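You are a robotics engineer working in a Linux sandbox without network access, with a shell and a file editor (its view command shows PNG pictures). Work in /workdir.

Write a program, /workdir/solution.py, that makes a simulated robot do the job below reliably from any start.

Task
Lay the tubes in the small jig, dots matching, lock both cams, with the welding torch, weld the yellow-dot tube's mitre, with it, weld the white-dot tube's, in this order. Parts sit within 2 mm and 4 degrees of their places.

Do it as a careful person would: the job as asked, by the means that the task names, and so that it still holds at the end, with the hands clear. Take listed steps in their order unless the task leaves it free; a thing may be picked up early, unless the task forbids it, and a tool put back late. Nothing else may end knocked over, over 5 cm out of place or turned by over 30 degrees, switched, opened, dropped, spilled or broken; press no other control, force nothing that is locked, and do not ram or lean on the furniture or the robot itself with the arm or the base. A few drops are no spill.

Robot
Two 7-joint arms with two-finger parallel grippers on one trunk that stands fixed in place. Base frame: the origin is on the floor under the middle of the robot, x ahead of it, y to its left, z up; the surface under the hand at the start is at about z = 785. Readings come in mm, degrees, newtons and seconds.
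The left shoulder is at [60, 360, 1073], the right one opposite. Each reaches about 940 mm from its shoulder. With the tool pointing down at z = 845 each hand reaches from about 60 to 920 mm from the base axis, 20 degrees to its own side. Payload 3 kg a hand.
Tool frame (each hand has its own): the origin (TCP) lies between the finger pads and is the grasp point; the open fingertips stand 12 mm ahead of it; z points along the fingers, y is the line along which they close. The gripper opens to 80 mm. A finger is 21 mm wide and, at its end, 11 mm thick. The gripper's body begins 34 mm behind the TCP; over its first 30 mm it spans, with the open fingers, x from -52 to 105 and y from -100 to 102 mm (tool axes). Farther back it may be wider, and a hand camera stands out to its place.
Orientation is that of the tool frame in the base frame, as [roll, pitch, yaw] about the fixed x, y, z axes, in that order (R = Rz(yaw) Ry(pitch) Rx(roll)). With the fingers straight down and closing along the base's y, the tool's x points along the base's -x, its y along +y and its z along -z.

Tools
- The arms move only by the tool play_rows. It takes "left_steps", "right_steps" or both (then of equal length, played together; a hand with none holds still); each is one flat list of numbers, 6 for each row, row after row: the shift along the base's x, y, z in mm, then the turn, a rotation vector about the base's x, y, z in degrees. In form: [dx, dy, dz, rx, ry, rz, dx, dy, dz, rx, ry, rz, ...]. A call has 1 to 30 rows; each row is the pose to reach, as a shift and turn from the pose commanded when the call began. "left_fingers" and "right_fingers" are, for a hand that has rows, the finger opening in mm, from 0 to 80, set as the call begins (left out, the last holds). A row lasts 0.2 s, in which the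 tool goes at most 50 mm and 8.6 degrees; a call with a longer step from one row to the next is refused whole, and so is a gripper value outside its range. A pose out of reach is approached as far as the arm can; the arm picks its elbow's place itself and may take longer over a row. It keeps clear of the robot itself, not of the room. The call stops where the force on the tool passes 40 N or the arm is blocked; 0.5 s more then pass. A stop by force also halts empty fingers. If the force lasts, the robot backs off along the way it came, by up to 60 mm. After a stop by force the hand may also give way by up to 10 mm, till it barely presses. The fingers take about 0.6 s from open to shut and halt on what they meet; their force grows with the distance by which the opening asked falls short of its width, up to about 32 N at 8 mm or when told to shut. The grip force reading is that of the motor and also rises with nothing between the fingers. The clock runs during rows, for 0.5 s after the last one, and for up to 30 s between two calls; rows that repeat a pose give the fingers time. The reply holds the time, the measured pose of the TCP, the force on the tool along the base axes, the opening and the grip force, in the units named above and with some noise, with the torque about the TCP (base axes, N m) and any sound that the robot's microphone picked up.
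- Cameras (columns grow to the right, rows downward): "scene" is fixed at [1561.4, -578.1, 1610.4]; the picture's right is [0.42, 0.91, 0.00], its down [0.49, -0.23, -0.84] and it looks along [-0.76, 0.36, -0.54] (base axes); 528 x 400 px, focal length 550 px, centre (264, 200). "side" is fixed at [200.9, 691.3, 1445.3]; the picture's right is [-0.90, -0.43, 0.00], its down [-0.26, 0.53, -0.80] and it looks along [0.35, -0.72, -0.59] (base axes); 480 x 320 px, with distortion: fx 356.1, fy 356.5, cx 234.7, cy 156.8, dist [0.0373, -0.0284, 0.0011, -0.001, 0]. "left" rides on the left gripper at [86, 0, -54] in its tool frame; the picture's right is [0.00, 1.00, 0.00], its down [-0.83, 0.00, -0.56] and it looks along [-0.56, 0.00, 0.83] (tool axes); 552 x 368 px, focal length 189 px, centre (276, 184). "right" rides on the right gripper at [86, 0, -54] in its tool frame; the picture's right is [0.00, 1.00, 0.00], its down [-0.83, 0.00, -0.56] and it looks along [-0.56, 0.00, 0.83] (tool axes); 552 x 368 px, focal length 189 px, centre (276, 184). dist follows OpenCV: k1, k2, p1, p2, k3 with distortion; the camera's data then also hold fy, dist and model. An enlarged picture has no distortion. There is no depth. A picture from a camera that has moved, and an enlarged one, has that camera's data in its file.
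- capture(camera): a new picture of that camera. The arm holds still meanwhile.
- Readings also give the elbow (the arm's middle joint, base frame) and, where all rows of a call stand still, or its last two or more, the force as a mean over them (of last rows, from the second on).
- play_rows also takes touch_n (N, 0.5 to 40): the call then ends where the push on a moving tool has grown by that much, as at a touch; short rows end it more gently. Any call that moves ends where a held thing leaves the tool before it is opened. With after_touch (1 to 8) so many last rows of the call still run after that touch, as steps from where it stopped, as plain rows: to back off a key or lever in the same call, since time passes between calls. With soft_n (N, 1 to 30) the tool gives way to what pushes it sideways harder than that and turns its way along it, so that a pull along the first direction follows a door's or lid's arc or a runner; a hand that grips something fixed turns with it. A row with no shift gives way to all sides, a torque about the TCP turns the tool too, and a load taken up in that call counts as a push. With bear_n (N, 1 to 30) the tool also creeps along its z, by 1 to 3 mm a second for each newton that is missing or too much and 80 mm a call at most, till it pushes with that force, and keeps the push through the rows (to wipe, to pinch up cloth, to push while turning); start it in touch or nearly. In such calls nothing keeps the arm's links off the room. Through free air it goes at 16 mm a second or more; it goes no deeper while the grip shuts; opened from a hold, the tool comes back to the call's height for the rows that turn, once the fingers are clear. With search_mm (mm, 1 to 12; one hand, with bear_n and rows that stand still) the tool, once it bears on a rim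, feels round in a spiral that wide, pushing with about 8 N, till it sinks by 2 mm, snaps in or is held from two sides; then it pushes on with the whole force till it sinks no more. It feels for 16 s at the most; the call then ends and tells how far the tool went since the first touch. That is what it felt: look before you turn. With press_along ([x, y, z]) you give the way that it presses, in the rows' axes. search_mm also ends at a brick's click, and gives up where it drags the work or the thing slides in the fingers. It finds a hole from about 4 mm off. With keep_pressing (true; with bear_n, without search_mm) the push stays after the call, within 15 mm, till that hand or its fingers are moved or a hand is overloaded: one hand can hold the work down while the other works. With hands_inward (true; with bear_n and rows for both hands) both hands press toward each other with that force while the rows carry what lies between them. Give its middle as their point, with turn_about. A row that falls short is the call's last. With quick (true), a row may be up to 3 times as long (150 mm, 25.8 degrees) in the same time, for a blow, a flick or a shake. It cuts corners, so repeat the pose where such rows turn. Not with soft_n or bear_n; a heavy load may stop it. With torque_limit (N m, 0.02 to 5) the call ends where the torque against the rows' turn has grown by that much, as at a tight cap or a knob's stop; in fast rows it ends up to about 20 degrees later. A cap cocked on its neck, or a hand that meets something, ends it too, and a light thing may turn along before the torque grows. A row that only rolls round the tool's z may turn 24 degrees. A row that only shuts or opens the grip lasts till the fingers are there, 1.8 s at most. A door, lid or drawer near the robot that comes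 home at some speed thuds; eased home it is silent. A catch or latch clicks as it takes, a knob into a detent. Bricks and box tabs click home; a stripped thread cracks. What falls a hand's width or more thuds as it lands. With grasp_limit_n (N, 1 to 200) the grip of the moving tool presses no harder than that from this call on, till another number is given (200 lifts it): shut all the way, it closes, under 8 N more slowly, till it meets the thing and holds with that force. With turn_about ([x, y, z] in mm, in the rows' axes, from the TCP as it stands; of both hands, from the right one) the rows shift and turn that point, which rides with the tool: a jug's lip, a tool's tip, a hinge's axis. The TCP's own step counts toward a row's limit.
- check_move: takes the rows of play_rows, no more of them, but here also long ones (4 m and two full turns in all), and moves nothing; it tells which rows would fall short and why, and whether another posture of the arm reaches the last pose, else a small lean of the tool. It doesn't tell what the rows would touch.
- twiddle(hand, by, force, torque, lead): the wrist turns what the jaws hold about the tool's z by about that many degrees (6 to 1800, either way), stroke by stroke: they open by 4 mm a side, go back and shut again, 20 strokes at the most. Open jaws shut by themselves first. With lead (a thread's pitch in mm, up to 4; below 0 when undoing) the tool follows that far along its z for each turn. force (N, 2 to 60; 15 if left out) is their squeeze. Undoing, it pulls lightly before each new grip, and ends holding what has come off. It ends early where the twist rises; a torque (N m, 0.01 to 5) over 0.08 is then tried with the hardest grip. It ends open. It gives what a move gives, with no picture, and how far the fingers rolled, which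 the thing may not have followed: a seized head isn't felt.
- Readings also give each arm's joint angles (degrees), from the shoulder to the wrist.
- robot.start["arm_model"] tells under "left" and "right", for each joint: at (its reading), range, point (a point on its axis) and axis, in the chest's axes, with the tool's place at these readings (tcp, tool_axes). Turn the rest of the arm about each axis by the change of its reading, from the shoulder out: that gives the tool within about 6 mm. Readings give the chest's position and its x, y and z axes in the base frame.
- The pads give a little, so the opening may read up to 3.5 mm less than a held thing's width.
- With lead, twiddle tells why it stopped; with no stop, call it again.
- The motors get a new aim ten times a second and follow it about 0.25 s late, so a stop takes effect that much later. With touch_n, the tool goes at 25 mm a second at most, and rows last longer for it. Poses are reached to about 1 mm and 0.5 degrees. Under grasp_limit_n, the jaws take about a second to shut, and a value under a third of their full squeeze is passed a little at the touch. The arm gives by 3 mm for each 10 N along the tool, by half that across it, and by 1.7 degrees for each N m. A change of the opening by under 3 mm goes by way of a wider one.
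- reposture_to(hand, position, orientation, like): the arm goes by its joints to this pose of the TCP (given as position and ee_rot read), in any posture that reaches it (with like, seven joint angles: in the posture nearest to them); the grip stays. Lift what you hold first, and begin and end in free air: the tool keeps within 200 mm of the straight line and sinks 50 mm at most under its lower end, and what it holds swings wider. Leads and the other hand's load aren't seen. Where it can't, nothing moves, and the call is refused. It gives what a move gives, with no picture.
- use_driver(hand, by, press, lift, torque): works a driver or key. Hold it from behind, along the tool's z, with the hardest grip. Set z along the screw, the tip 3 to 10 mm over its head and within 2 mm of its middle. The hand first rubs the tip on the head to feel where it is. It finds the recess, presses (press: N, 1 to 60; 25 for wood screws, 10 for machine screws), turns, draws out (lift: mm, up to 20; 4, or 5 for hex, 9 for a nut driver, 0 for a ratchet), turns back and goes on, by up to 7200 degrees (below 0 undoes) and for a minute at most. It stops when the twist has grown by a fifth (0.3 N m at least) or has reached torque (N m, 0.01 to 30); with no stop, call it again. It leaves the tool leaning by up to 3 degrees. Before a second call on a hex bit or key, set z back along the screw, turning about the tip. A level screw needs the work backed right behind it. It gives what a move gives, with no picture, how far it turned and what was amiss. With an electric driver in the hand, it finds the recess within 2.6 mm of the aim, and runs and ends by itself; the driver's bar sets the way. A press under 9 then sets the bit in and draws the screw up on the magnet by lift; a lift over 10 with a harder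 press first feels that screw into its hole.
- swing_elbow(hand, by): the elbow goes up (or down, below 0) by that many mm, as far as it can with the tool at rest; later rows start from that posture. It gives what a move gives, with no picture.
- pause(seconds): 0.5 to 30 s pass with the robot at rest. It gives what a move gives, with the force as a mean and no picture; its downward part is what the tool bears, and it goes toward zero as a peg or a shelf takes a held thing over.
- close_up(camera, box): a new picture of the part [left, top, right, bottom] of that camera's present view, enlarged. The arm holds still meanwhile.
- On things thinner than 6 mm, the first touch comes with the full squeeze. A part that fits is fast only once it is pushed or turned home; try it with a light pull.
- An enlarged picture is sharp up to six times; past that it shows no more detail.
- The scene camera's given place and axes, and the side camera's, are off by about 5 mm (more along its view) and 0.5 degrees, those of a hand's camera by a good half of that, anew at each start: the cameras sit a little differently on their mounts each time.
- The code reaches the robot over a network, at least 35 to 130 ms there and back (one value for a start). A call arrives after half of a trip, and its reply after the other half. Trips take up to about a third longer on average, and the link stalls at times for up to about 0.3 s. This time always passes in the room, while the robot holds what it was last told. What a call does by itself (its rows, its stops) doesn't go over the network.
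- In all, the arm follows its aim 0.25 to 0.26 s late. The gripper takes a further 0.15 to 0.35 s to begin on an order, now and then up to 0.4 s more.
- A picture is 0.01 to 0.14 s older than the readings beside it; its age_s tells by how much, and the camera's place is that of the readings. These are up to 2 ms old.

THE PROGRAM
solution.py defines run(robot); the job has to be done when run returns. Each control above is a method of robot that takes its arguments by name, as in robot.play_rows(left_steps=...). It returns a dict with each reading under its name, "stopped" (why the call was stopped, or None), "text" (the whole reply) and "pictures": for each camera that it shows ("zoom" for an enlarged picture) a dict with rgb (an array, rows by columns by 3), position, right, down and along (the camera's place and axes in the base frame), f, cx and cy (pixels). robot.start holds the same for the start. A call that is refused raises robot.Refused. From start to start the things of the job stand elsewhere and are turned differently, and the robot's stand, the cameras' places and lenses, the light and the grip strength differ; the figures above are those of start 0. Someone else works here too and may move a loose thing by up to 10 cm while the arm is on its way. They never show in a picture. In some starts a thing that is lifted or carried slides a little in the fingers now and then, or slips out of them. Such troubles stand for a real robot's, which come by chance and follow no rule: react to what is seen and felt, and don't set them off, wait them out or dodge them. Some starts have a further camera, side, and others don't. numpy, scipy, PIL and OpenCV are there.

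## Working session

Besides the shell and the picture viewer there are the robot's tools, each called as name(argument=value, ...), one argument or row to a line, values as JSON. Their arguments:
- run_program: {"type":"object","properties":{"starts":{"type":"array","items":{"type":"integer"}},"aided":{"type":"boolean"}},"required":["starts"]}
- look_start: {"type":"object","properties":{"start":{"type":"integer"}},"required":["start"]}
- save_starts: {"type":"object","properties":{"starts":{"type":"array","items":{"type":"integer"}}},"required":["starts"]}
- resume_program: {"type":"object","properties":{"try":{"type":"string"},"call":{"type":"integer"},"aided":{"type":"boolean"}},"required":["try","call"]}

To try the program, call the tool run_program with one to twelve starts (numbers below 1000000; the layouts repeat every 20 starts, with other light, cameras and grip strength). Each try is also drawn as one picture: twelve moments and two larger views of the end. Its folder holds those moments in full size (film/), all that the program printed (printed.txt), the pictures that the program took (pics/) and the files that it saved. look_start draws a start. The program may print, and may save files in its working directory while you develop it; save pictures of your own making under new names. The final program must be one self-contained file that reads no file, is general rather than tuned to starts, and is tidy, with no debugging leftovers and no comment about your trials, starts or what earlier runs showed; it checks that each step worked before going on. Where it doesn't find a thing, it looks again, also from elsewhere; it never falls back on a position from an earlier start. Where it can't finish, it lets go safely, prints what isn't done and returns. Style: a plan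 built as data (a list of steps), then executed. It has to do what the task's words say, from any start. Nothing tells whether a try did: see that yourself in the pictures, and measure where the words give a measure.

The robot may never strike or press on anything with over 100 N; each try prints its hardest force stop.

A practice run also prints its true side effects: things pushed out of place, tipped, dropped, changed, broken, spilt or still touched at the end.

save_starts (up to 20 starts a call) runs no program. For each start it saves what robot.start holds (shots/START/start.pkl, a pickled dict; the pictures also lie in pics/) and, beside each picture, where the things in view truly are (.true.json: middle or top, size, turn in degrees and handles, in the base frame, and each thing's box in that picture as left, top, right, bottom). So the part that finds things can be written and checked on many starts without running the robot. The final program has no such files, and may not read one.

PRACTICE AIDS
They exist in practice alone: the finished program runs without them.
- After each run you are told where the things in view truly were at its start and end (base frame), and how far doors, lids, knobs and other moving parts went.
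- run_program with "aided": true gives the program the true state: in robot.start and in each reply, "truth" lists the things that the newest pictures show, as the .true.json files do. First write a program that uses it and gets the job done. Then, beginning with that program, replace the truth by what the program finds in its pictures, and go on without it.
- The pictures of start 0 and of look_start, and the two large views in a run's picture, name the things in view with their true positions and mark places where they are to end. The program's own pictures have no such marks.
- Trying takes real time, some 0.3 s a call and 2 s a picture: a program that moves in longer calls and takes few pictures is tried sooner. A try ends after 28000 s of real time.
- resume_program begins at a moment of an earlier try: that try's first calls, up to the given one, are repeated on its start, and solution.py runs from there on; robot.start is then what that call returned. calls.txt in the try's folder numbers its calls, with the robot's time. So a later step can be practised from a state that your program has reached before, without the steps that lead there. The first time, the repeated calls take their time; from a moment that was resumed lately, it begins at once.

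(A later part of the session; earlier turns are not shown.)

View /workdir/v/m.png

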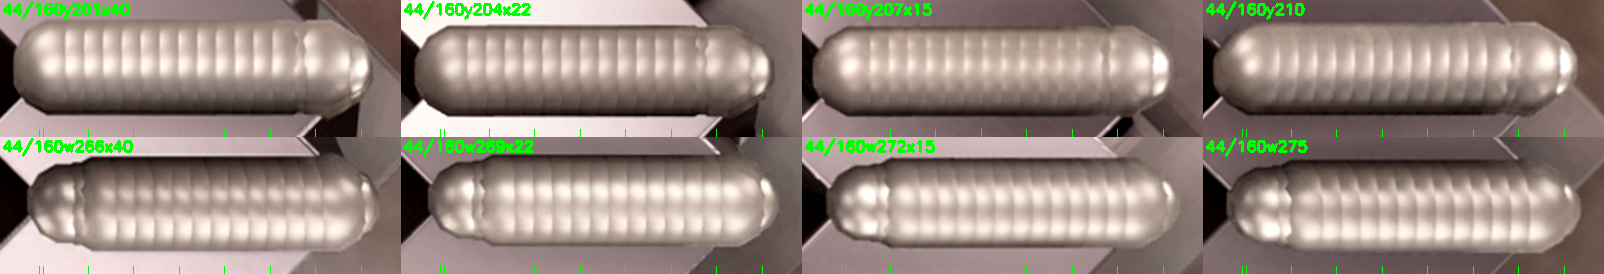

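```bash
cd /workdir && ls && cat build.sh && wc -l src/*.py && df -h . && free -m
```

```text
beads.pkl
beads.py
beads41.pkl
build.sh
d1.py
dev.py
e4.py
e6.py
ev.py
hook.py
kin.py
lg.py
lib1.py
lw.py
main.py
mont.py
old
pics
rebuild.py
rep.py
res.py
runs
shots
solution.py
src
stage1.py
start0
survey.py
t1.py
t10.py
t11.py
t12.py
t13.py
t14.py
t15.py
t16.py
t17.py
t18.py
t19.py
t2.py
t20.py
t21.py
t22.py
t23.py
t24.py
t25.py
t26.py
t27.py
t28.py
t29.py
t3.py
t30.py
t31.py
t32.py
t33.py
t34.py
t35.py
t36.py
t37.py
t38.py
t39.py
t4.py
t40.py
t41.py
t42.py
t43.py
t5.py
t6.py
t7.py
t8.py
t9.py
tacks.py
torques.npy
tq.py
v
wv.py
x1.py
x10.py
x11.py
x12.py
x13.py
x2.py
x3.py
x4.py
x5.py
x6.py
x7.py
x8.py
x9.py
#!/bin/bash
cd /workdir; cat src/[a-h]_*.py > main.py; cat main.py hook.py "$@" > solution.py; python3 -c "import solution"
  102 src/a_core.py
  121 src/b_dots.py
   90 src/c_shapes.py
  141 src/d_parts.py
  120 src/e_torch.py
   55 src/f_jig.py
  197 src/g_arms.py
  666 src/h_job.py
 1492 total
Filesystem      Size  Used Avail Use% Mounted on
/dev/vda        252G  4.0G   78G   5% /
               total        used        free      shared  buff/cache   available
Mem:            3984         251        3837          13          40        3733
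Swap:              0           0           0
```

```bash
cd /workdir && cat src/h_job.py
```

```text
# ---------------------------------------------------------------- the job

ATTEMPTS = 5
HANDLINGS = 30
PART_OPENING = 35.0
CARRY_HEIGHT = 52.0
FINGERTIP = 12.0
# The part of the table beside the jig where the parts lie, in the jig's frame.
FREE_X, FREE_Y = (-175.0, 115.0), (215.0, 620.0)
TORCH_GRIP = Pose([13.0, 0.0, 1.5], rotation(z=180))
TWIST_PIVOT = np.array([-10.5, 0.0, -1.5])
# A stance is the heading, pitch and lean of the hand that holds the torch.
PLAIN_STANCE = np.array([12.0, 44.0, 2.0])
STANCE_LIMITS = ([-14, 40, -7], [17, 74, 14])
# The cable's torque about the fingers' closing line: where the torch doesn't creep, and per degree of stance.
NEUTRAL_TORQUE = -0.045
TORQUE_SLOPES = np.array([-0.0065, -0.0035, 0.011])
TRIGGER_OPENING = 70.0
# Where a left finger waits, 3 mm off the trigger, in the torch's frame; it pushes along the tool's -y.
TRIGGER_SPOT = Pose([-14.0, 30.0, 2.0], rotation(z=-10) @ DOWN)
FINGER_IN_TOOL = Pose([-8.0, 32.0, 0.0])
TRIGGER_READY, TRIGGER_PRESSED = 4.2, 10.0
STAND_OFF = Pose([0.0, 0.0, -260.0])
TIP_HEIGHT = 1.5
# How far the tip gives way, in the right tool's axes, as the trigger is pressed.
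TIP_GIVE = np.array([1.1, 1.6, 0.0])
# A run is a start and an end along a seam and the step per row. The arc must not burn between calls, so the rows
# of one call set the pace of the first run; a quick second one fills in where the arm hurried.
WELD_STEP = (DIAGONAL - 2.0) / (MAX_ROWS - 2)
WELD_RUNS = [(1.0, DIAGONAL - 1.0, WELD_STEP), (6.5, DIAGONAL - 6.5, 2.0)]


def torch_turn(heading, pitch, roll, lean=0.0):
    """Orientation of the torch: tail to `heading`, raised by `pitch`, trigger rolled under, tail leant right."""
    return rotation(z=heading) @ rotation(y=-pitch) @ rotation(x=180 + roll) @ rotation(y=lean)


class Job:
    def __init__(self, robot):
        self.rig = Rig(robot)
        self.left, self.right = self.rig.left, self.rig.right
        self.jig = None
        self.cable_on_jig = False
        self.places = {}
        self.seated = set()
        self.last_touched = []
        self.handlings_left = HANDLINGS
        self.torch_home = None
        self.torch_in_hand = None
        self.screw_in_hand = None
        self.trigger_depth = TRIGGER_PRESSED

    # ------------------------------------------------------------ finding the jig

    def park(self, hand):
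        hand.travel(Pose([540.0, 440.0 * hand.sign, CLEAR_Z + 150], DOWN))

    def find_jig(self):
        self.park(self.left)
        for x, y, yaw in [(560, -120, 20), (640, 40, 50), (450, -40, 0), (600, -320, -20)]:
            view = self.right.look(np.array([x, y, TABLE_Z]), 400, yaw, 12, radius=280)
            self.jig = search_jig(view, (x, y), 300, 300)
            if self.jig is not None:
                break
        else:
            raise Setback('the jig was not found')
        views = self.calibrate(self.right, [(210, 0, 35), (200, -50, 20), (190, 110, 20)])
        self.cable_on_jig = np.mean([cable_across(view, self.jig) for view in views]) > 0.5

    def calibrate(self, hand, viewpoints):
        """Measure the hand's camera and the jig together, with more pictures while they disagree."""
        middle, pictures = self.jig @ [0, 45, 0], []
        for extra_turn in (0, 25, -25):
            for distance, yaw, slant in viewpoints:
                pictures.append(hand.look(middle, distance, hand.azimuth(middle) + yaw + extra_turn, slant).picture)
            result = calibrate(pictures, self.jig)
            if result is not None:
                hand.mount, self.jig = result
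                return [View(picture, hand.mount) for picture in pictures]
        raise Setback("the jig's dots could not be measured")

    def clear_jig(self):
        """Get the right arm out of the way, and with it the torch's cable if that lies on the jig."""
        if self.cable_on_jig:
            self.take_torch()
        else:
            self.park(self.right)

    def measure_jig(self):
        self.calibrate(self.left, [(200, 60, 22), (220, 0, 45), (190, -55, 25), (190, -125, 20)])

    # ------------------------------------------------------------ finding the parts

    def other_parts(self, part):
        known = {**self.places, **{other: self.jig @ other.seat for other in self.seated}}
        return [pose for other, pose in known.items() if other is not part]

    def survey(self, part, middle, turn):
        """Look at a place from three sides and note the loose parts there; returns the pose of one, or None."""
        def possible(pose):
            x, y, _ = self.jig.inverse @ pose.p
            clear = all(axis_gap(pose, other) > SECTION - 5 for other in self.other_parts(part))
            return clear and x < 150 and y > -120 and pose.p[2] > TABLE_Z + 9

        self.left.untwist()
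        views = [self.left.look(middle, 370, yaw + turn, slant, radius=240)
                 for yaw, slant in [(-160, 25), (-90, 30), (20, 22)]]
        found = {other: search_part(views, other, middle) for other in PARTS if other not in self.seated}
        self.places.update({other: pose for other, pose in found.items() if pose})
        pose = self.places.pop(part, None)
        if pose and (self.jig.inverse @ pose.p)[1] > FREE_Y[0] + 10:
            return pose
        return search_fallen(views, part, middle, possible)

    def find_part(self, part):
        """Where a loose part lies: as seen earlier, or near where it was let go, on the table or on the jig."""
        pose = self.places.pop(part, None)
        middles = [*self.last_touched, self.jig @ [-20, 390, 15], self.jig @ [0, 130, 15]]
        for turn, middle in product((0, 35, -20), middles):
            pose = pose or self.survey(part, middle, turn)
        if pose is None:
            raise Setback(f'the {part.name} was not found')
        self.last_touched = []
        return pose

    # ------------------------------------------------------------ putting a fallen or hemmed-in part right

    def room(self, part, pose):
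        """How far a part's axis is from the other parts and from the rim of the free table."""
        x, y, _ = (self.jig.inverse @ pose @ AXIS).T
        rims = [x.min() - FREE_X[0], FREE_X[1] - x.max(), y.min() - FREE_Y[0], FREE_Y[1] - y.max()]
        return min(rims + [axis_gap(pose, other) for other in self.other_parts(part)])

    def let_go(self, opening):
        self.left.set_fingers(opening)
        self.left.move(self.left.pose.raised(35), speed=15)
        self.last_touched = [self.left.pose.at_height(TABLE_Z + SECTION).p]

    def set_down(self, part, grip):
        """Put the held part on a free place of the table; returns its pose there, or None if it slipped."""
        def cost(spot):
            tool = spot @ grip
            effort = 0.02 * norm(tool.p - hand.pose.p) + 40 * (hand.wrist_strain(tool) / 150) ** 4
            return effort - min(self.room(part, spot), 70) - min(hand.spare_reach(tool), 50)

        hand = self.left
        spot = min((self.jig @ Pose([x, y, SECTION / 2 - PLATE_THICKNESS])
                    for x, y in product(range(-70, 41, 10), range(260, 561, 10))), key=cost)
        down, height = spot @ grip, min(hand.pose.p[2] + 62, CLEAR_Z - 15)
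        if hand.move(hand.pose.at_height(height), down.at_height(height), down.raised(25), speed=30):
            hand.feel_toward(down.raised(-3), 6)
        landed = hand.gap > SECTION - 3 and abs(hand.pose.p[2] - down.p[2]) < 5
        self.let_go(hand.gap + 10 if hand.gap > SECTION else PART_OPENING)
        return spot if landed else None

    def bear_along(self, touch, shift):
        """Set the shut fingertips on a part and draw them along while they bear down on it."""
        hand = self.left
        hand.move(touch.raised(30))
        hand.set_fingers(0)
        if hand.move(touch.raised(6), exact=True, touch_n=6) and hand.feel_toward(touch.raised(-4), 3, step=1.5) > 1.5:
            hand.follow([hand.pose.shifted(share * shift) for share in np.linspace(-0.1, 1, 22).clip(0)], bear_n=6)
        hand.move(hand.pose.shifted(6 * unit(shift)).raised(40))

    def drag_clear(self, part, pose, touch):
        """Draw a part that can't be gripped toward where it has most room."""
        shift = max((rotation(z=angle) @ [30, 0, 0] for angle in range(0, 360, 30)),
                    key=lambda shift: self.room(part, pose.shifted(shift)))
        self.bear_along(touch, shift)
        self.last_touched = [pose.p + shift]

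    def rearrange(self, part, pose):
        """Take a part to a free place and, if its dot isn't up, tip it over one edge so that the dot rises."""
        hand, lying = self.left, frame_along(pose.p, pose.R[:, 0])
        if lying.R[:, 1] @ pose.R[:, 2] > 0:
            lying = lying @ Pose(R=rotation(z=180))
        _, dot_aside, dot_up = lying.R.T @ pose.R[:, 2]
        width = SECTION * (abs(dot_aside) + abs(dot_up))
        side = min((0, 180), key=lambda side: max(hand.wrist_strain(Pose(pose.p, rotation(z=yaw + side) @ DOWN))
                                                  for yaw in (lying.yaw, self.jig.yaw)))
        upright = rotation(z=lying.yaw + side) @ DOWN
        hand.untwist()
        for along in (0, 30, -30):
            hold = Pose(lying @ [along, 0, 0], upright).raised(FINGERTIP - 1)
            hand.travel(hold.raised(40), fingers=width + 11)
            if hand.feel_toward(hold, 8, step=5) < 5:
                hand.set_fingers(0)
                if SECTION - 3 < hand.gap < DIAGONAL + 2:
                    break
                hand.set_fingers(width + 11)
        else:
            hand.move(hand.pose.raised(40))
            return self.drag_clear(part, pose, Pose(pose.p, upright).raised(width / 2 + FINGERTIP))
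        spot = self.set_down(part, lying.inverse @ hand.pose)
        if spot and dot_up < 0.3 and width < SECTION + 6:
            edge = spot @ Pose([0, SECTION / 2, SECTION / 2], rotation(x=-16))
            self.bear_along(edge @ Pose([0, 2, FINGERTIP], rotation(z=side) @ DOWN), 30 * spot.R[:, 1])

    # ------------------------------------------------------------ laying the parts

    def choose_grip(self, part, pose):
        """Tool pose in the part's frame; it leans toward the shoulder where the seat is far off."""
        def grip(side, lean):
            along = 0.0 if part is BAR else -8.0 - lean
            return Pose([along, 0.0, 11.5], rotation(y=-lean) @ rotation(z=side) @ DOWN)

        seat = self.jig @ part.seat
        side = min((0, 180) if part is BAR else (0,),
                   key=lambda side: max(self.left.wrist_strain(place @ grip(side, 0)) for place in (pose, seat)))
        lean = next((lean for lean in range(0, 15, 2) if self.left.spare_reach(seat @ grip(side, lean)) > 20), 15)
        return grip(side, lean)

    def pick_part(self, part, pose):
        """Take hold of a part after a last look at it; returns the grip, or None if it isn't held."""
        hand, grip = self.left, self.choose_grip(part, pose)
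        hand.untwist()
        above = (pose @ grip).raised(32)
        if not hand.travel(above, fingers=PART_OPENING):
            if not (hand.straighten(above.raised(120)) and hand.move(above)):
                return None
        pose = sight_part(hand.picture(), part, pose)
        if pose is None:
            return None
        if not hand.move((pose @ grip).raised(20), exact=True, touch_n=8):
            return None
        if hand.feel_toward(pose @ grip, 8, step=5) > 3:
            return None
        hand.set_fingers(0)
        if abs(hand.gap - SECTION) > 3:
            hand.set_fingers(PART_OPENING)
            return None
        return pose.inverse @ hand.pose

    def holds_part(self):
        return abs(self.left.gap - SECTION) < 3

    def look_at_grip(self, part, grip):
        """The grip as the camera sees it now."""
        view = self.left.picture()
        pose = self.left.pose @ grip.inverse
        pose, _ = fit([Edges(view, 4.0)], part.shape, pose, (4, 0, 2, 0, 3, 0), grip.p)
        pose, quality = fit([Edges(view, 1.2)], part.shape, pose, (1, 0.3, 0.7, 0.3, 1, 0.2), grip.p)
        return pose.inverse @ self.left.pose

    def seat_part(self, part, grip):
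        """Carry the held part to its slot and lower it in; False if it didn't go down."""
        hand, seat = self.left, self.jig @ part.seat
        back = self.jig.R[:, 1]
        lead, slack = (2.5, 2.5) if part is BAR else (5.0, 1.5)
        over = (seat @ grip).shifted(lead * back).raised(CARRY_HEIGHT)
        hand.move(hand.pose.at_height(over.p[2]), over, speed=35)
        for aside, shift in [(0.0, 0.0), (-1.5, 0.5), (1.5, 0.5), (0.0, -1.2), (0.0, 1.5)]:
            if not self.holds_part():
                return False
            grip = self.look_at_grip(part, grip)
            down = (seat @ grip).shifted(self.jig.R @ [aside, slack + shift, 0])
            near = down.shifted((lead - slack) * back)
            if hand.move(near.raised(35), near.raised(20), down.raised(20), speed=10, exact=True, touch_n=10):
                if hand.feel_toward(down.raised(-2), 10) < 4:
                    if part is BAR:
                        hand.feel_toward(hand.pose.shifted(-(slack + shift + 1.5) * back).raised(1), 7, step=1.5)
                    return True
            hand.move(over, speed=15)
        return False

    def is_seated(self, part, view):
        seat = self.jig @ part.seat
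        pose = sight_part(view, part, seat)
        if pose is None:
            return False
        x, y, _ = self.jig.inverse @ pose.p - part.seat.p
        return abs(x) < 2.0 and -2.0 < y < (2.5 if part is BAR else 4.5) and seat.gap_to(pose)[1] < 3

    def lay_from(self, part, pose):
        """Take a part that lies dot up to its slot; False if it isn't there afterwards."""
        grip = self.pick_part(part, pose)
        if grip is None:
            self.last_touched = [pose.p]
            return False
        if not self.seat_part(part, grip) and self.holds_part():
            self.set_down(part, grip)
            self.restore_parts()
            return False
        self.let_go(PART_OPENING)
        return self.is_seated(part, self.left.picture())

    def lay(self, part):
        tried = None
        while self.handlings_left > 0:
            self.handlings_left -= 1
            pose = self.find_part(part)
            if pose.R[2, 2] < 0.98 or (tried and norm(pose.p - tried.p) < 4):
                self.rearrange(part, pose)
                tried = None
            elif self.lay_from(part, pose):
                self.seated.add(part)
                self.last_touched = []
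                return
            else:
                tried = pose
        raise Setback(f'the {part.name} could not be seated')

    def stray_parts(self):
        """The laid parts that none of three looks shows in their places."""
        unseen = [part for part in PARTS if part in self.seated]
        for yaw, slant in [(-90, 45), (-60, 25), (-125, 25)]:
            if unseen:
                view = self.left.look(self.jig @ [0, 40, SECTION], 170, yaw, slant)
< truncated lines 311-358 >
...nt, radius=290)
            pose, quality = search_torch([view], middle, 220, 240)
            if quality > 0.42:
                return pose
        return None

    def holds_torch(self):
        return self.torch_in_hand is not None and abs(self.right.gap - 2 * HANDLE_RADIUS + 2.5) < 4

    def pick_torch(self):
        hand = self.right
        self.torch_in_hand = self.screw_in_hand = None
        self.park(self.left)
        pose = self.find_torch()
        if pose is None:
            return
        pose = Pose(pose.p, torch_turn(pose.yaw, 0, 0))
        hand.travel((pose @ TORCH_GRIP).raised(55), fingers=60)
        view = hand.picture()
        pose, _ = fit([Edges(view, 3.0)], HANDLE, pose, (4, 3, 0, 0, 0, 2))
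        pose, quality = fit([Edges(view, 1.5)], HANDLE, pose, (2, 1, 0, 0, 0, 0.5))
        if quality < 0.4:
            return
        hand.move((pose @ TORCH_GRIP).raised(35))
        if hand.feel_toward(pose @ TORCH_GRIP, 10, step=5) < 4:
            hand.set_fingers(0)
            self.torch_in_hand = TORCH_GRIP.inverse
        if self.holds_torch():
            self.torch_home = self.torch_home or pose
            hand.move(*self.lifting_path(pose), speed=22, turn=6)
        if not self.holds_torch():
            hand.set_fingers(60)

    def lifting_path(self, rest):
        """Tool poses that raise the torch and only then stand it up, so that its cable unwinds."""
        place, heading = (rest @ TORCH_GRIP).p, rest.yaw
        stages = [(50, heading, 4, 0), (130, heading, 8, 0), (200, heading, 14, 40),
                  (250, heading - 5, 22, 80), (330, self.jig.yaw + 14, 44, 90)]
        return [Pose(place + [0, 0, rise], torch_turn(*angles) @ TORCH_GRIP.R) for rise, *angles in stages]

    def track_torch(self):
        """Follow the torch in the fingers by the screw on its handle; False if it has to be measured anew."""
        pivot = Pose(TWIST_PIVOT)
        view = View(self.right.picture().picture, self.right.mount, pivot.inverse @ CAMERA_IN_TOOL)
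        before, seen = self.screw_in_hand, find_screw(view)
        self.screw_in_hand = seen
        if seen is None:
            return False
        if before is not None:
            eye, ray = view.pose.p, unit(seen - view.pose.p)
            swung = eye - ray * (ray @ eye + np.sqrt(max((ray @ eye) ** 2 - eye @ eye + before @ before, 0)))
            if abs(swung[1] - before[1]) < 1.2 and norm(swung - seen) < 1.3:
                swing = Pose(R=Rotation.from_rotvec(np.cross(unit(before), unit(swung))).as_matrix())
                self.torch_in_hand, self.screw_in_hand = pivot @ swing @ pivot.inverse @ self.torch_in_hand, swung
                return True
        square = pivot.inverse @ TORCH_GRIP.inverse
        along, _, aside = square @ SCREW
        slide = np.sqrt(max(seen[0] ** 2 + seen[2] ** 2 - aside ** 2, 0)) - along
        twist = bearing([along + slide, aside]) - bearing(seen[[0, 2]])
        self.torch_in_hand = (pivot @ Pose(R=rotation(y=twist)) @ Pose(R=rotation(z=bearing([along, seen[1]])))
                              @ square.shifted([slide, 0, 0]))
        return False

    def take_torch(self):
        for _ in range(ATTEMPTS):
            if not self.holds_torch():
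                self.pick_torch()
        if not self.holds_torch():
            raise Setback('the torch could not be picked up')

    @property
    def twist(self):
        """Degrees by which the torch has turned in the fingers, its nozzle toward the right hand's camera."""
        return bearing([-self.torch_in_hand.R[0, 0], self.torch_in_hand.R[2, 0]])

    @property
    def tip(self):
        return self.right.pose @ self.torch_in_hand @ WIRE_TIP

    def tool_for(self, tip, turn):
        """The pose of the tool, turned as given, that puts the wire's tip at a point."""
        return Pose(tip, turn) @ Pose(-(self.torch_in_hand @ WIRE_TIP))

    def put_torch_back(self):
        if not self.holds_torch():
            return
        hand, down = self.right, self.torch_home @ TORCH_GRIP
        self.park(self.left)
        hand.move(*self.lifting_path(self.torch_home)[:0:-1], down.raised(90), speed=22, turn=6)
        hand.feel_toward(down.raised(-2), 15, step=5)
        hand.set_fingers(60)
        self.torch_in_hand = None
        hand.move(hand.pose.raised(100), speed=25)

    def withdraw(self):
        self.park(self.left)
        self.park(self.right)

    def free_left_hand(self):
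        """After a setback: leave the torch, or lower and release what the left hand holds."""
        hand = self.left
        if hand.pose.R[2, 2] > -0.4:
            self.back_away()
        elif hand.gap > 10 and hand.reading('grip_force') > 10:
            hand.feel_toward(hand.pose.at_height(TABLE_Z + FINGERTIP), 6, step=5)
            self.let_go(hand.gap + 10)

    # ------------------------------------------------------------ welding

    def seam_point(self, part, along, height=TIP_HEIGHT):
        """A point over the top of a tube's mitre, `along` mm from the frame's outer corner."""
        inward = along / np.sqrt(2)
        return self.jig @ [np.sign(part.seat.p[0]) * (80 - inward), inward - 12.5, SECTION + height]

    def stance_turn(self, stance):
        heading, pitch, lean = stance
        return torch_turn(self.jig.yaw + heading, pitch, 90, lean) @ TORCH_GRIP.R

    def better_stance(self, part, stance, strain):
        """A stance that relieves the strain of the cable felt in another one, with the whole seam within reach."""
        def faults(other):
            tools = [self.tool_for(self.seam_point(part, along), self.stance_turn(other)) for along in (-5, DIAGONAL)]
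            right = min(self.right.spare_reach(tool) for tool in tools)
            left = min(self.left.spare_reach(tool @ self.torch_in_hand @ TRIGGER_SPOT @ FINGER_IN_TOOL.inverse)
                       for tool in tools)
            return np.r_[(other - PLAIN_STANCE) / [10, 12, 10], (strain + TORQUE_SLOPES @ (other - stance)) / 0.008,
                         max(60 - right, 0) / 8, max(25 - left, 0) / 3]

        return least_squares(faults, stance, bounds=STANCE_LIMITS).x

    def face_torch(self, goal, opening):
        """Bring the left hand level with the torch, then straight toward it until 50 mm short of a pose."""
        hand, far = self.left, goal @ STAND_OFF
        hand.move(Pose(far.p, hand.pose.R), fingers=opening)
        return hand.reposture(far, [100, 80, -105]) and hand.move(goal @ Pose([0, 0, -50]), speed=35)

    def back_away(self):
        """Draw the level left hand straight back from the torch and turn its fingers down."""
        hand = self.left
        hand.move(hand.pose @ STAND_OFF, speed=30)
        hand.straighten(Pose(hand.pose.p, rotation(z=-60) @ DOWN))

    def square_torch(self):
        """Push the torch's tail back with the left fingertips, after the cable has turned it in the fingers."""
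        goal = self.right.pose @ TORCH_GRIP.inverse @ Pose([56.0, 0.0, HANDLE_RADIUS + 8], DOWN)
        if self.face_torch(goal, 0):
            self.left.feel_toward(goal, 14, step=4)
        self.back_away()
        self.torch_in_hand, self.screw_in_hand = TORCH_GRIP.inverse, None
        self.track_torch()

    def hover(self, part):
        """Hold the torch over a seam in a stance in which it rests in the fingers; False if it doesn't."""
        spot, stance, strain, askew = self.seam_point(part, DIAGONAL / 2, 40), PLAIN_STANCE, 0.0, False
        self.track_torch()
        for tries in range(ATTEMPTS + 3):
            stance = self.better_stance(part, stance, strain)
            if not self.right.move(self.tool_for(spot, self.stance_turn(stance)), speed=25, turn=5):
                return False
            if not self.holds_torch():
                return False
            self.right.raise_elbow()
            if askew:
                self.square_torch()
            self.track_torch()
            before = self.torch_in_hand
            strain = np.clip(0.6 * (self.right.mean_torque()[1] - NEUTRAL_TORQUE), -0.05, 0.05)
            steady = self.track_torch() and norm(self.torch_in_hand @ WIRE_TIP - before @ WIRE_TIP) < 0.3 + 0.1 * tries
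            askew = self.screw_in_hand is None or self.twist > 8
            if askew:
                strain += 6 * TORQUE_SLOPES[2]
            elif steady and norm(self.tip - spot) < 6 and (abs(strain) < 0.015 or tries > 1):
                return True
        return False

    def measure_tip(self):
        """Refine how the torch sits in the right hand from two views by the left camera; False if it can't."""
        hand, torch = self.left, self.right.pose @ self.torch_in_hand
        middle = torch @ (WIRE_TIP - 45 * NOZZLE_AXIS)
        hand.untwist()
        views = [hand.look(middle, 325, hand.azimuth(middle) + yaw, 52, radius=80, above=0) for yaw in (12, -48)]
        if not self.track_torch() or norm(self.tip - torch @ WIRE_TIP) > 1.5:
            return False
        torch = sight_nozzle(views, torch, TORCH_GRIP.p)
        if torch is None:
            return False
        self.torch_in_hand = self.right.pose.inverse @ torch
        return True

    def trigger_pose(self, push, turn=None):
        """Left tool pose with the trigger pushed; the right fingers centre the handle exactly."""
        torch = self.torch_in_hand.shifted([0, -(self.torch_in_hand @ TORCH_GRIP.p)[1], 0])
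        spot = self.right.pose @ torch @ TRIGGER_SPOT
        return Pose(spot.p, spot.R if turn is None else turn) @ FINGER_IN_TOOL.inverse @ Pose([0, -push, 0])

    def guide_torch(self, shifts, pushes):
        """Shift both hands together, row by row, with the trigger pushed as listed."""
        left = [self.trigger_pose(push, self.left.pose.R).shifted(shift) for push, shift in zip(pushes, shifts)]
        return self.rig.play({self.right: [self.right.pose.shifted(shift) for shift in shifts], self.left: left})

    def line_up(self, part, along):
        """Bring the tip to a spot of the seam, arriving in the direction of travel as the joints stick a little."""
        spot = self.seam_point(part, along) - self.right.pose.R @ TIP_GIVE
        run_up = self.seam_point(part, 6) - self.seam_point(part, 0)
        for tolerance in (0.0, 0.6, 0.7, 0.8, 1.0, 1.2, 1.5):
            if not self.track_torch() or not self.holds_torch():
                return False
            miss = spot - self.tip
            if norm(miss * [1, 1, 0.4]) < tolerance:
                return True
            way = np.linspace(np.zeros(3), miss - run_up, int(min(norm(miss) / 3, 20)) + 3)[1:]
            if not self.guide_torch([*way, *np.linspace(miss - run_up, miss, 7)[1:]],
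                                    [2.0] * len(way) + [*np.linspace(2.0, TRIGGER_READY, 6)]):
                return False
        return False

    def weld_run(self, part, start, end, step):
        """One pull of the trigger along a stretch of a seam; the push is deepened if the switch didn't click."""
        spots = np.r_[np.linspace(start, end, round((end - start) / step) + 1), end]
        pushes = [self.trigger_depth + 2] + [self.trigger_depth] * (len(spots) - 2) + [0.0]
        self.guide_torch([self.seam_point(part, spot) - self.seam_point(part, start) for spot in spots], pushes)
        if 'click' not in self.rig.readings['text']:
            self.trigger_depth += 0.8

    def weld_runs(self, part, runs):
        """Lay a left finger on the trigger and make the runs as far as the torch stays put; False if none was made."""
        near, made = self.tool_for(self.seam_point(part, runs[0][0], 12), self.right.pose.R), 0
        if self.right.move(near, speed=10, touch_n=5):
            rest = self.trigger_pose(0)
            if self.face_torch(rest, TRIGGER_OPENING) and self.left.feel_toward(rest, 5, step=5) < 5:
                while made < len(runs) and self.line_up(part, runs[made][0]):
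                    self.weld_run(part, *runs[made])
                    made += 1
                self.left.move(self.left.pose @ Pose([0, 3, 0]))
            self.back_away()
        self.right.move(self.right.pose.raised(30), self.right.pose.shifted([0, -170, 50]), speed=20)
        return made > 0

    def bare_stretches(self, part):
        """The stretches of a seam that show no bead from either of two sides."""
        spots = np.arange(1.0, DIAGONAL - 1)
        seam = np.array([self.seam_point(part, spot, 0.5) for spot in spots])
        covered = np.zeros(len(spots), bool)
        for yaw, slant in [(-90, 36), (-60, 28)]:
            covered |= bead_shows(self.left.look(seam.mean(0), 220, yaw, slant, radius=30), seam)
            gaps = np.flatnonzero(np.diff(np.r_[True, covered, True])).reshape(-1, 2)
            stretches = [(spots[first] - 0.5, spots[past - 1] - 0.7) for first, past in gaps if past - first > 2]
            if not stretches:
                break
        self.left.move(self.left.pose.shifted([0, 150, 80]))
        return stretches

    def weld(self, part):
        runs, failures = WELD_RUNS, 0
        for _ in range(ATTEMPTS + 2):
            self.take_torch()
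            if self.hover(part) and self.measure_tip() and self.weld_runs(part, runs):
                runs = [(*stretch, WELD_STEP) for stretch in self.bare_stretches(part)]
                if not runs:
                    return
            else:
                failures += 1
                if failures % 2 == 0:
                    self.put_torch_back()
        raise Setback(f"the {part.name}'s mitre could not be welded")


PLAN = [
    ('find the jig', Job.find_jig),
    ('clear the way to the jig', Job.clear_jig),
    ('measure the jig', Job.measure_jig),
    ('lay the red-dot bar', Job.lay, BAR),
    ('lay the yellow-dot tube', Job.lay, YELLOW),
    ('lay the white-dot tube', Job.lay, WHITE),
    ('put back any part that was knocked', Job.restore_parts),
    ('lock the yellow cam', Job.lock, YELLOW_CAM),
    ('lock the white cam', Job.lock, WHITE_CAM),
    ('check the parts', Job.check_parts),
    ('take the torch', Job.take_torch),
    ("weld the yellow-dot tube's mitre", Job.weld, YELLOW),
    ("weld the white-dot tube's mitre", Job.weld, WHITE),
    ('put the torch back', Job.put_torch_back),
    ('take the hands clear', Job.withdraw),
]
WIND_DOWN = [
    ('free the left hand', Job.free_left_hand),
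    *PLAN[-2:],
]


def perform(job, title, action, *arguments):
    """Run one step; False if it failed."""
    try:
        action(job, *arguments)
    except (Setback, job.rig.robot.Refused) as reason:
        print(f'Could not {title}: {reason}.')
        return False
    return True


def run(robot):
    job = Job(robot)
    for number, step in enumerate(PLAN):
        if not perform(job, *step):
            for closing_step in WIND_DOWN:
                perform(job, *closing_step)
            print('Not done: ' + '; '.join(title for title, *_ in PLAN[number:max(number + 1, len(PLAN) - 2)]) + '.')
            return
    print('The job is done.')
```

```bash
cd /workdir && sed -n 305,362p src/h_job.py; cat src/f_jig.py; cat hook.py x13.py
```

```text
    def stray_parts(self):
        """The laid parts that none of three looks shows in their places."""
        unseen = [part for part in PARTS if part in self.seated]
        for yaw, slant in [(-90, 45), (-60, 25), (-125, 25)]:
            if unseen:
                view = self.left.look(self.jig @ [0, 40, SECTION], 170, yaw, slant)
                unseen = [part for part in unseen if not self.is_seated(part, view)]
        return unseen

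    def restore_parts(self):
        for part in self.stray_parts():
            self.seated.discard(part)
            self.last_touched = [self.jig @ part.seat.p]
            self.lay(part)

    # ------------------------------------------------------------ locking the cams

    def lock(self, cam):
        hand = self.left

        def grip(angle):
            return self.jig @ cam.knob(angle) @ Pose([0, 0, 3.5], rotation(z=90 - 90 * cam.side) @ DOWN)

        def seen_angle():
            return cam_angle(hand.picture(), self.jig, cam)[0]

        hand.untwist()
        hand.travel(grip(0).at_height(CLEAR_Z), fingers=30)
        for _ in range(3):
            angle = max(seen_angle(), 0.0)
            if angle > 84:
                return
            hand.move(grip(angle).raised(25), exact=True)
            if hand.feel_toward(grip(angle), 8, step=5) < 3:
                hand.set_fingers(0)
                if 14 < hand.gap < 21:
                    hand.follow([grip(a) for a in np.linspace(angle, 91.5, 29)] + [grip(91.5)])
                hand.set_fingers(30)
            hand.move(hand.pose.at_height(CLEAR_Z), speed=25)
        if seen_angle() <= 84:
            raise Setback(f'the {cam.colour} cam did not lock')

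    def check_parts(self):
        strays = self.stray_parts()
        if strays:
            raise Setback(f'the {strays[0].name} is off its place')
        self.park(self.left)

    # ------------------------------------------------------------ handling the torch

    def find_torch(self):
        middle = self.jig @ [-30, -230, 15]
        for yaw, slant in [(20, 8), (80, 15), (-40, 15)]:
            view = self.right.look(middle, 400, yaw, slant, radius=290)
            pose, quality = search_torch([view], middle, 220, 240)
            if quality > 0.42:
                return pose
        return None


# ---------------------------------------------------------------- cams, cable and beads

class Cam:
    """A cam lever; its angle is 0 when open and 90 when locked."""

    def __init__(self, colour, side):
        self.colour, self.side = colour, side

    def knob(self, angle):
        """Pose of the knob's middle in the jig's frame."""
        lever = Pose([67.5 * self.side, 147.5, 34.5], rotation(z=-angle * self.side))
        return lever @ Pose([-45.0 * self.side, 0, 0])


YELLOW_CAM, WHITE_CAM = Cam('yellow', -1), Cam('white', 1)


def cam_angle(view, jig, cam):
    """The lever's angle and how clearly its knob shows there."""
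    angles, image = np.arange(-10.0, 105.0), tint(view.rgb, cam.colour)
    spokes = np.array([rotation(z=angle)[0] for angle in range(0, 360, 15)])
    tops = np.array([(jig @ cam.knob(angle)).p + [0, 0, 9.5] for angle in angles])[:, None]
    edges = Edges(view, 1.5)
    rim = edges.strengths(tops + 9 * spokes, np.cross(spokes, [0, 0, 1.0]) + 0 * tops).mean(1)
    paint = view.sample(image, tops + 6 * spokes).mean(1)
    clearness = rim * paint / max(paint.max(), 1.0)
    return angles[clearness.argmax()], clearness.max()


def cable_across(view, jig):
    """From 0 to 1: how clearly a long dark band of the cable's width lies over the jig's plate."""
    shade = cv2.GaussianBlur(np.log(view.rgb.astype(np.float32).mean(2) + 10), (0, 0), 0.7)
    clearest = 0.0
    for yaw in range(0, 180, 5):
        grid = jig @ Pose([0, 85, 30], rotation(z=yaw)) @ plane_grid([0, 0, 0], 190, 190, 1.5)
        patch = cv2.blur(view.sample(shade, grid), (1, 7))
        rise = np.roll(patch, -1, 1) - np.roll(patch, 1, 1)
        sides = [cv2.dilate(np.roll(sign * rise, -5 * sign, 1), np.ones((1, 3))) for sign in (1, -1)]
        uneven = cv2.dilate(np.abs(np.roll(patch, -2, 0) - np.roll(patch, 2, 0)), np.ones((1, 5)))
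        band = cv2.blur(np.clip((np.minimum(*sides) - 2 * uneven) / 0.15, 0, 1), (1, 50))
        local = jig.inverse @ grid
        on_plate = (np.abs(local[..., 0]) < 90) & (np.abs(local[..., 1] - 70) < 100)
        clearest = max(clearest, band[on_plate].max())
    return clearest


def bead_shows(view, seam):
    """For points a millimetre apart along a seam: whether both flanks of a full bead run beside each."""
    ahead = unit(seam[-1] - seam[0])
    aside = np.outer([-1, 1], np.arange(3.3, 5.6, 0.25))[..., None] * np.cross([0, 0, 1.0], ahead)
    points = seam[:, None, None] + aside
    flanks = Edges(view, 1.5).strengths(points, ahead + 0 * points).max(2)
    return cv2.morphologyEx(flanks, cv2.MORPH_CLOSE, np.ones((3, 1))).min(1) > 0.3


# ======== development hooks ========
import pickle as _pk, sys as _sys, functools as _ft, time as _time
np.set_printoptions(precision=2,suppress=True,linewidth=200)
_STATES=[]; _LOG=[]; _ST={'stack':[]}
def _w(*a):
    with open('log.txt','a') as f: f.write(' '*len(_ST['stack'])+' '.join(_fmt(x) for x in a)+'\n')
def _fmt(x):
    if isinstance(x,Pose): return '<%s %s>'%(np.round(x.p,1),np.round(Rotation.from_matrix(x.R).as_euler('xyz',degrees=True),1))
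    if isinstance(x,(tuple,list)): return '('+' '.join(_fmt(y) for y in x)+')'
    if isinstance(x,(float,np.floating)): return '%.2f'%x
    if isinstance(x,Part): return x.colour
    if isinstance(x,Cam): return x.colour+'cam'
    if isinstance(x,(View,Job,dict)): return '.'
    return str(x)
class _Spy:
    def __init__(s,r): s.r=r; s.start=dict(r.start); s.Refused=r.Refused; s.n=0; s.last=r.start
    def __getattr__(s,k):
        def f(**a):
            s.n+=1
            _STATES.append((s.n-1,_freeze(_ST['job'])))
            try: r=getattr(s.r,k)(**a)
            except s.r.Refused as e: _w('REFUSED',k,str(e)); raise
            if k in('capture','close_up'):
                P=r['pictures'][a['camera'] if k=='capture' else 'zoom']; job=_ST['job']
                _LOG.append(dict(tag='/'.join(_ST['stack']),n=s.n,hand=a['camera'],pic=P,truth=r.get('truth'),mount=getattr(job,a['camera']).mount,jig=job.jig and (job.jig.p,job.jig.R),
                    left=(job.left.pose.p,job.left.pose.R),right=(job.right.pose.p,job.right.pose.R),held=job.torch_in_hand and (job.torch_in_hand.p,job.torch_in_hand.R)))
                _ST['T']={t['name']:t for t in r.get('truth') or []}
                _w('#%d pic %d'%(s.n,len(_LOG)-1),a['camera'])
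                if _ST['stack'][-1:] and _ST['stack'][-1].startswith('survey'): _ST.setdefault('TT',{}).update(_ST['T'])
            else:
                s.last=r
                ex=[l for l in r['text'].split('\n') if not any(l.startswith(q) for q in('clock','left_','right_','chest','left joints','right joints','stops so'))]
                if k!='pause' or ex:
                    hs=[h for h in('left','right') if h+'_steps' in a or a.get('hand')==h]
                    _w('#%d'%s.n,r['clock'],k[:4],*[(h[0],len(a.get(h+'_steps',[]))//6,r[h+'_position'],'F',r[h+'_wrist_force'],'T',np.array(r[h+'_ft_torque'])@Rotation.from_euler('xyz',r[h+'_ee_rot'],degrees=True).as_matrix(),'gap',r[h+'_finger_gap'],'q',[int(x) for x in r[h+'_joint angles']]) for h in hs],'!!' if ex else '',*ex)
            return r
        return f
def _trace(f,name):
    @_ft.wraps(f)
    def g(*a,**k):
        lab=name+''.join(':'+x.colour for x in a if isinstance(x,(Part,Cam)))
        _w('>',lab); _ST['stack'].append(lab)
        try: r=f(*a,**k)
        finally: _ST['stack'].pop()
        ex=_ST['job'].torch_in_hand if 'track' in name or 'tip' in name else None
        _w('<',lab,r,*(['tip in hand',ex@WIRE_TIP,ex] if ex else [])); return r
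    return g
_SKIP={'stance_turn','tool_for','guide_torch','tip','holds_part','holds_torch','torch_at','seam_point','trigger_pose','lifting_path','park','twist','room','other_parts'}
_orig={}
for _k,_v in list(vars(Job).items()):
    if callable(_v) and not _k.startswith('_') and _k not in _SKIP: _orig[_v]=_trace(_v,_k); setattr(Job,_k,_orig[_v])
PLAN=[(t,_orig.get(f,f),*a) for t,f,*a in PLAN]
def _show(name):
    f=globals()[name]
    def g(*a,**k):
        r=f(*a,**k); _w('  =',name,r)
        if name in('search_fallen','search_part'):
            t=_ST.get('TT',{}).get({'red':'mitred bar'}.get(a[1].colour,a[1].name))
            if t and r: _w('   true',a[1].colour,'err',r.p-t['centre'],'tilt %.0f/%.0f'%(np.degrees(np.arccos(min(r.R[2,2],1))),t['tilt']),'q',match([Edges(v,1.2) for v in a[0]],a[1].shape,r))
            elif t and name=='search_fallen': _w('   true MISSED',t['centre'],t['tilt'])
        return r
    globals()[name]=g
for _k in('search_jig','calibrate','cable_across','search_part','search_fallen','sight_part','search_torch','cam_angle'): _show(_k)
Hand.mean_torque=_trace(Hand.mean_torque,'mean_torque')
_init=Job.__init__
def _init2(s,robot): _ST['job']=s; _init(s,robot)
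Job.__init__=_init2
_run=run
def run(robot):
    t=_time.time()
    try: _run(_Spy(robot))
    finally: _pk.dump(dict(log=_LOG,states=_STATES),open('log.pkl','wb')); _w('real s',_time.time()-t)
def _thaw(v):
    if isinstance(v,tuple) and len(v)==2 and getattr(v[1],'shape',0)==(3,3): return Pose(*v)
    if isinstance(v,set): return {p for p in PARTS if p.colour in v}
    if isinstance(v,dict): return {{p.colour:p for p in (BAR,YELLOW,WHITE)}.get(k,k):_thaw(x) for k,x in v.items()}
    return v
def _fr(v):
    if isinstance(v,Pose): return (v.p,v.R)
    if isinstance(v,set): return {k.colour for k in v}
    if isinstance(v,dict): return {getattr(k,'colour',k):_fr(x) for k,x in v.items()}
    return v
def _freeze(job):
    st={k:_fr(v) for k,v in vars(job).items() if k not in('rig','left','right') and not callable(v)}
    st['mounts']={h:getattr(job,h).mount for h in('left','right')}; return st
_bare=Job.bare_stretches
def _bare2(s,part):
    mid=s.seam_point(part,DIAGONAL/2,0.5); y=-45 if part is YELLOW else -135
    for yaw,slant in [(y,40),(y,22),(-90,15)]:
        _ST['stack'].append('extra:%s:%d:%d'%(part.colour,yaw,slant)); s.left.look(mid,220,yaw,slant,radius=30); _ST['stack'].pop()
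    return _bare(s,part)
Job.bare_stretches=_bare2
```

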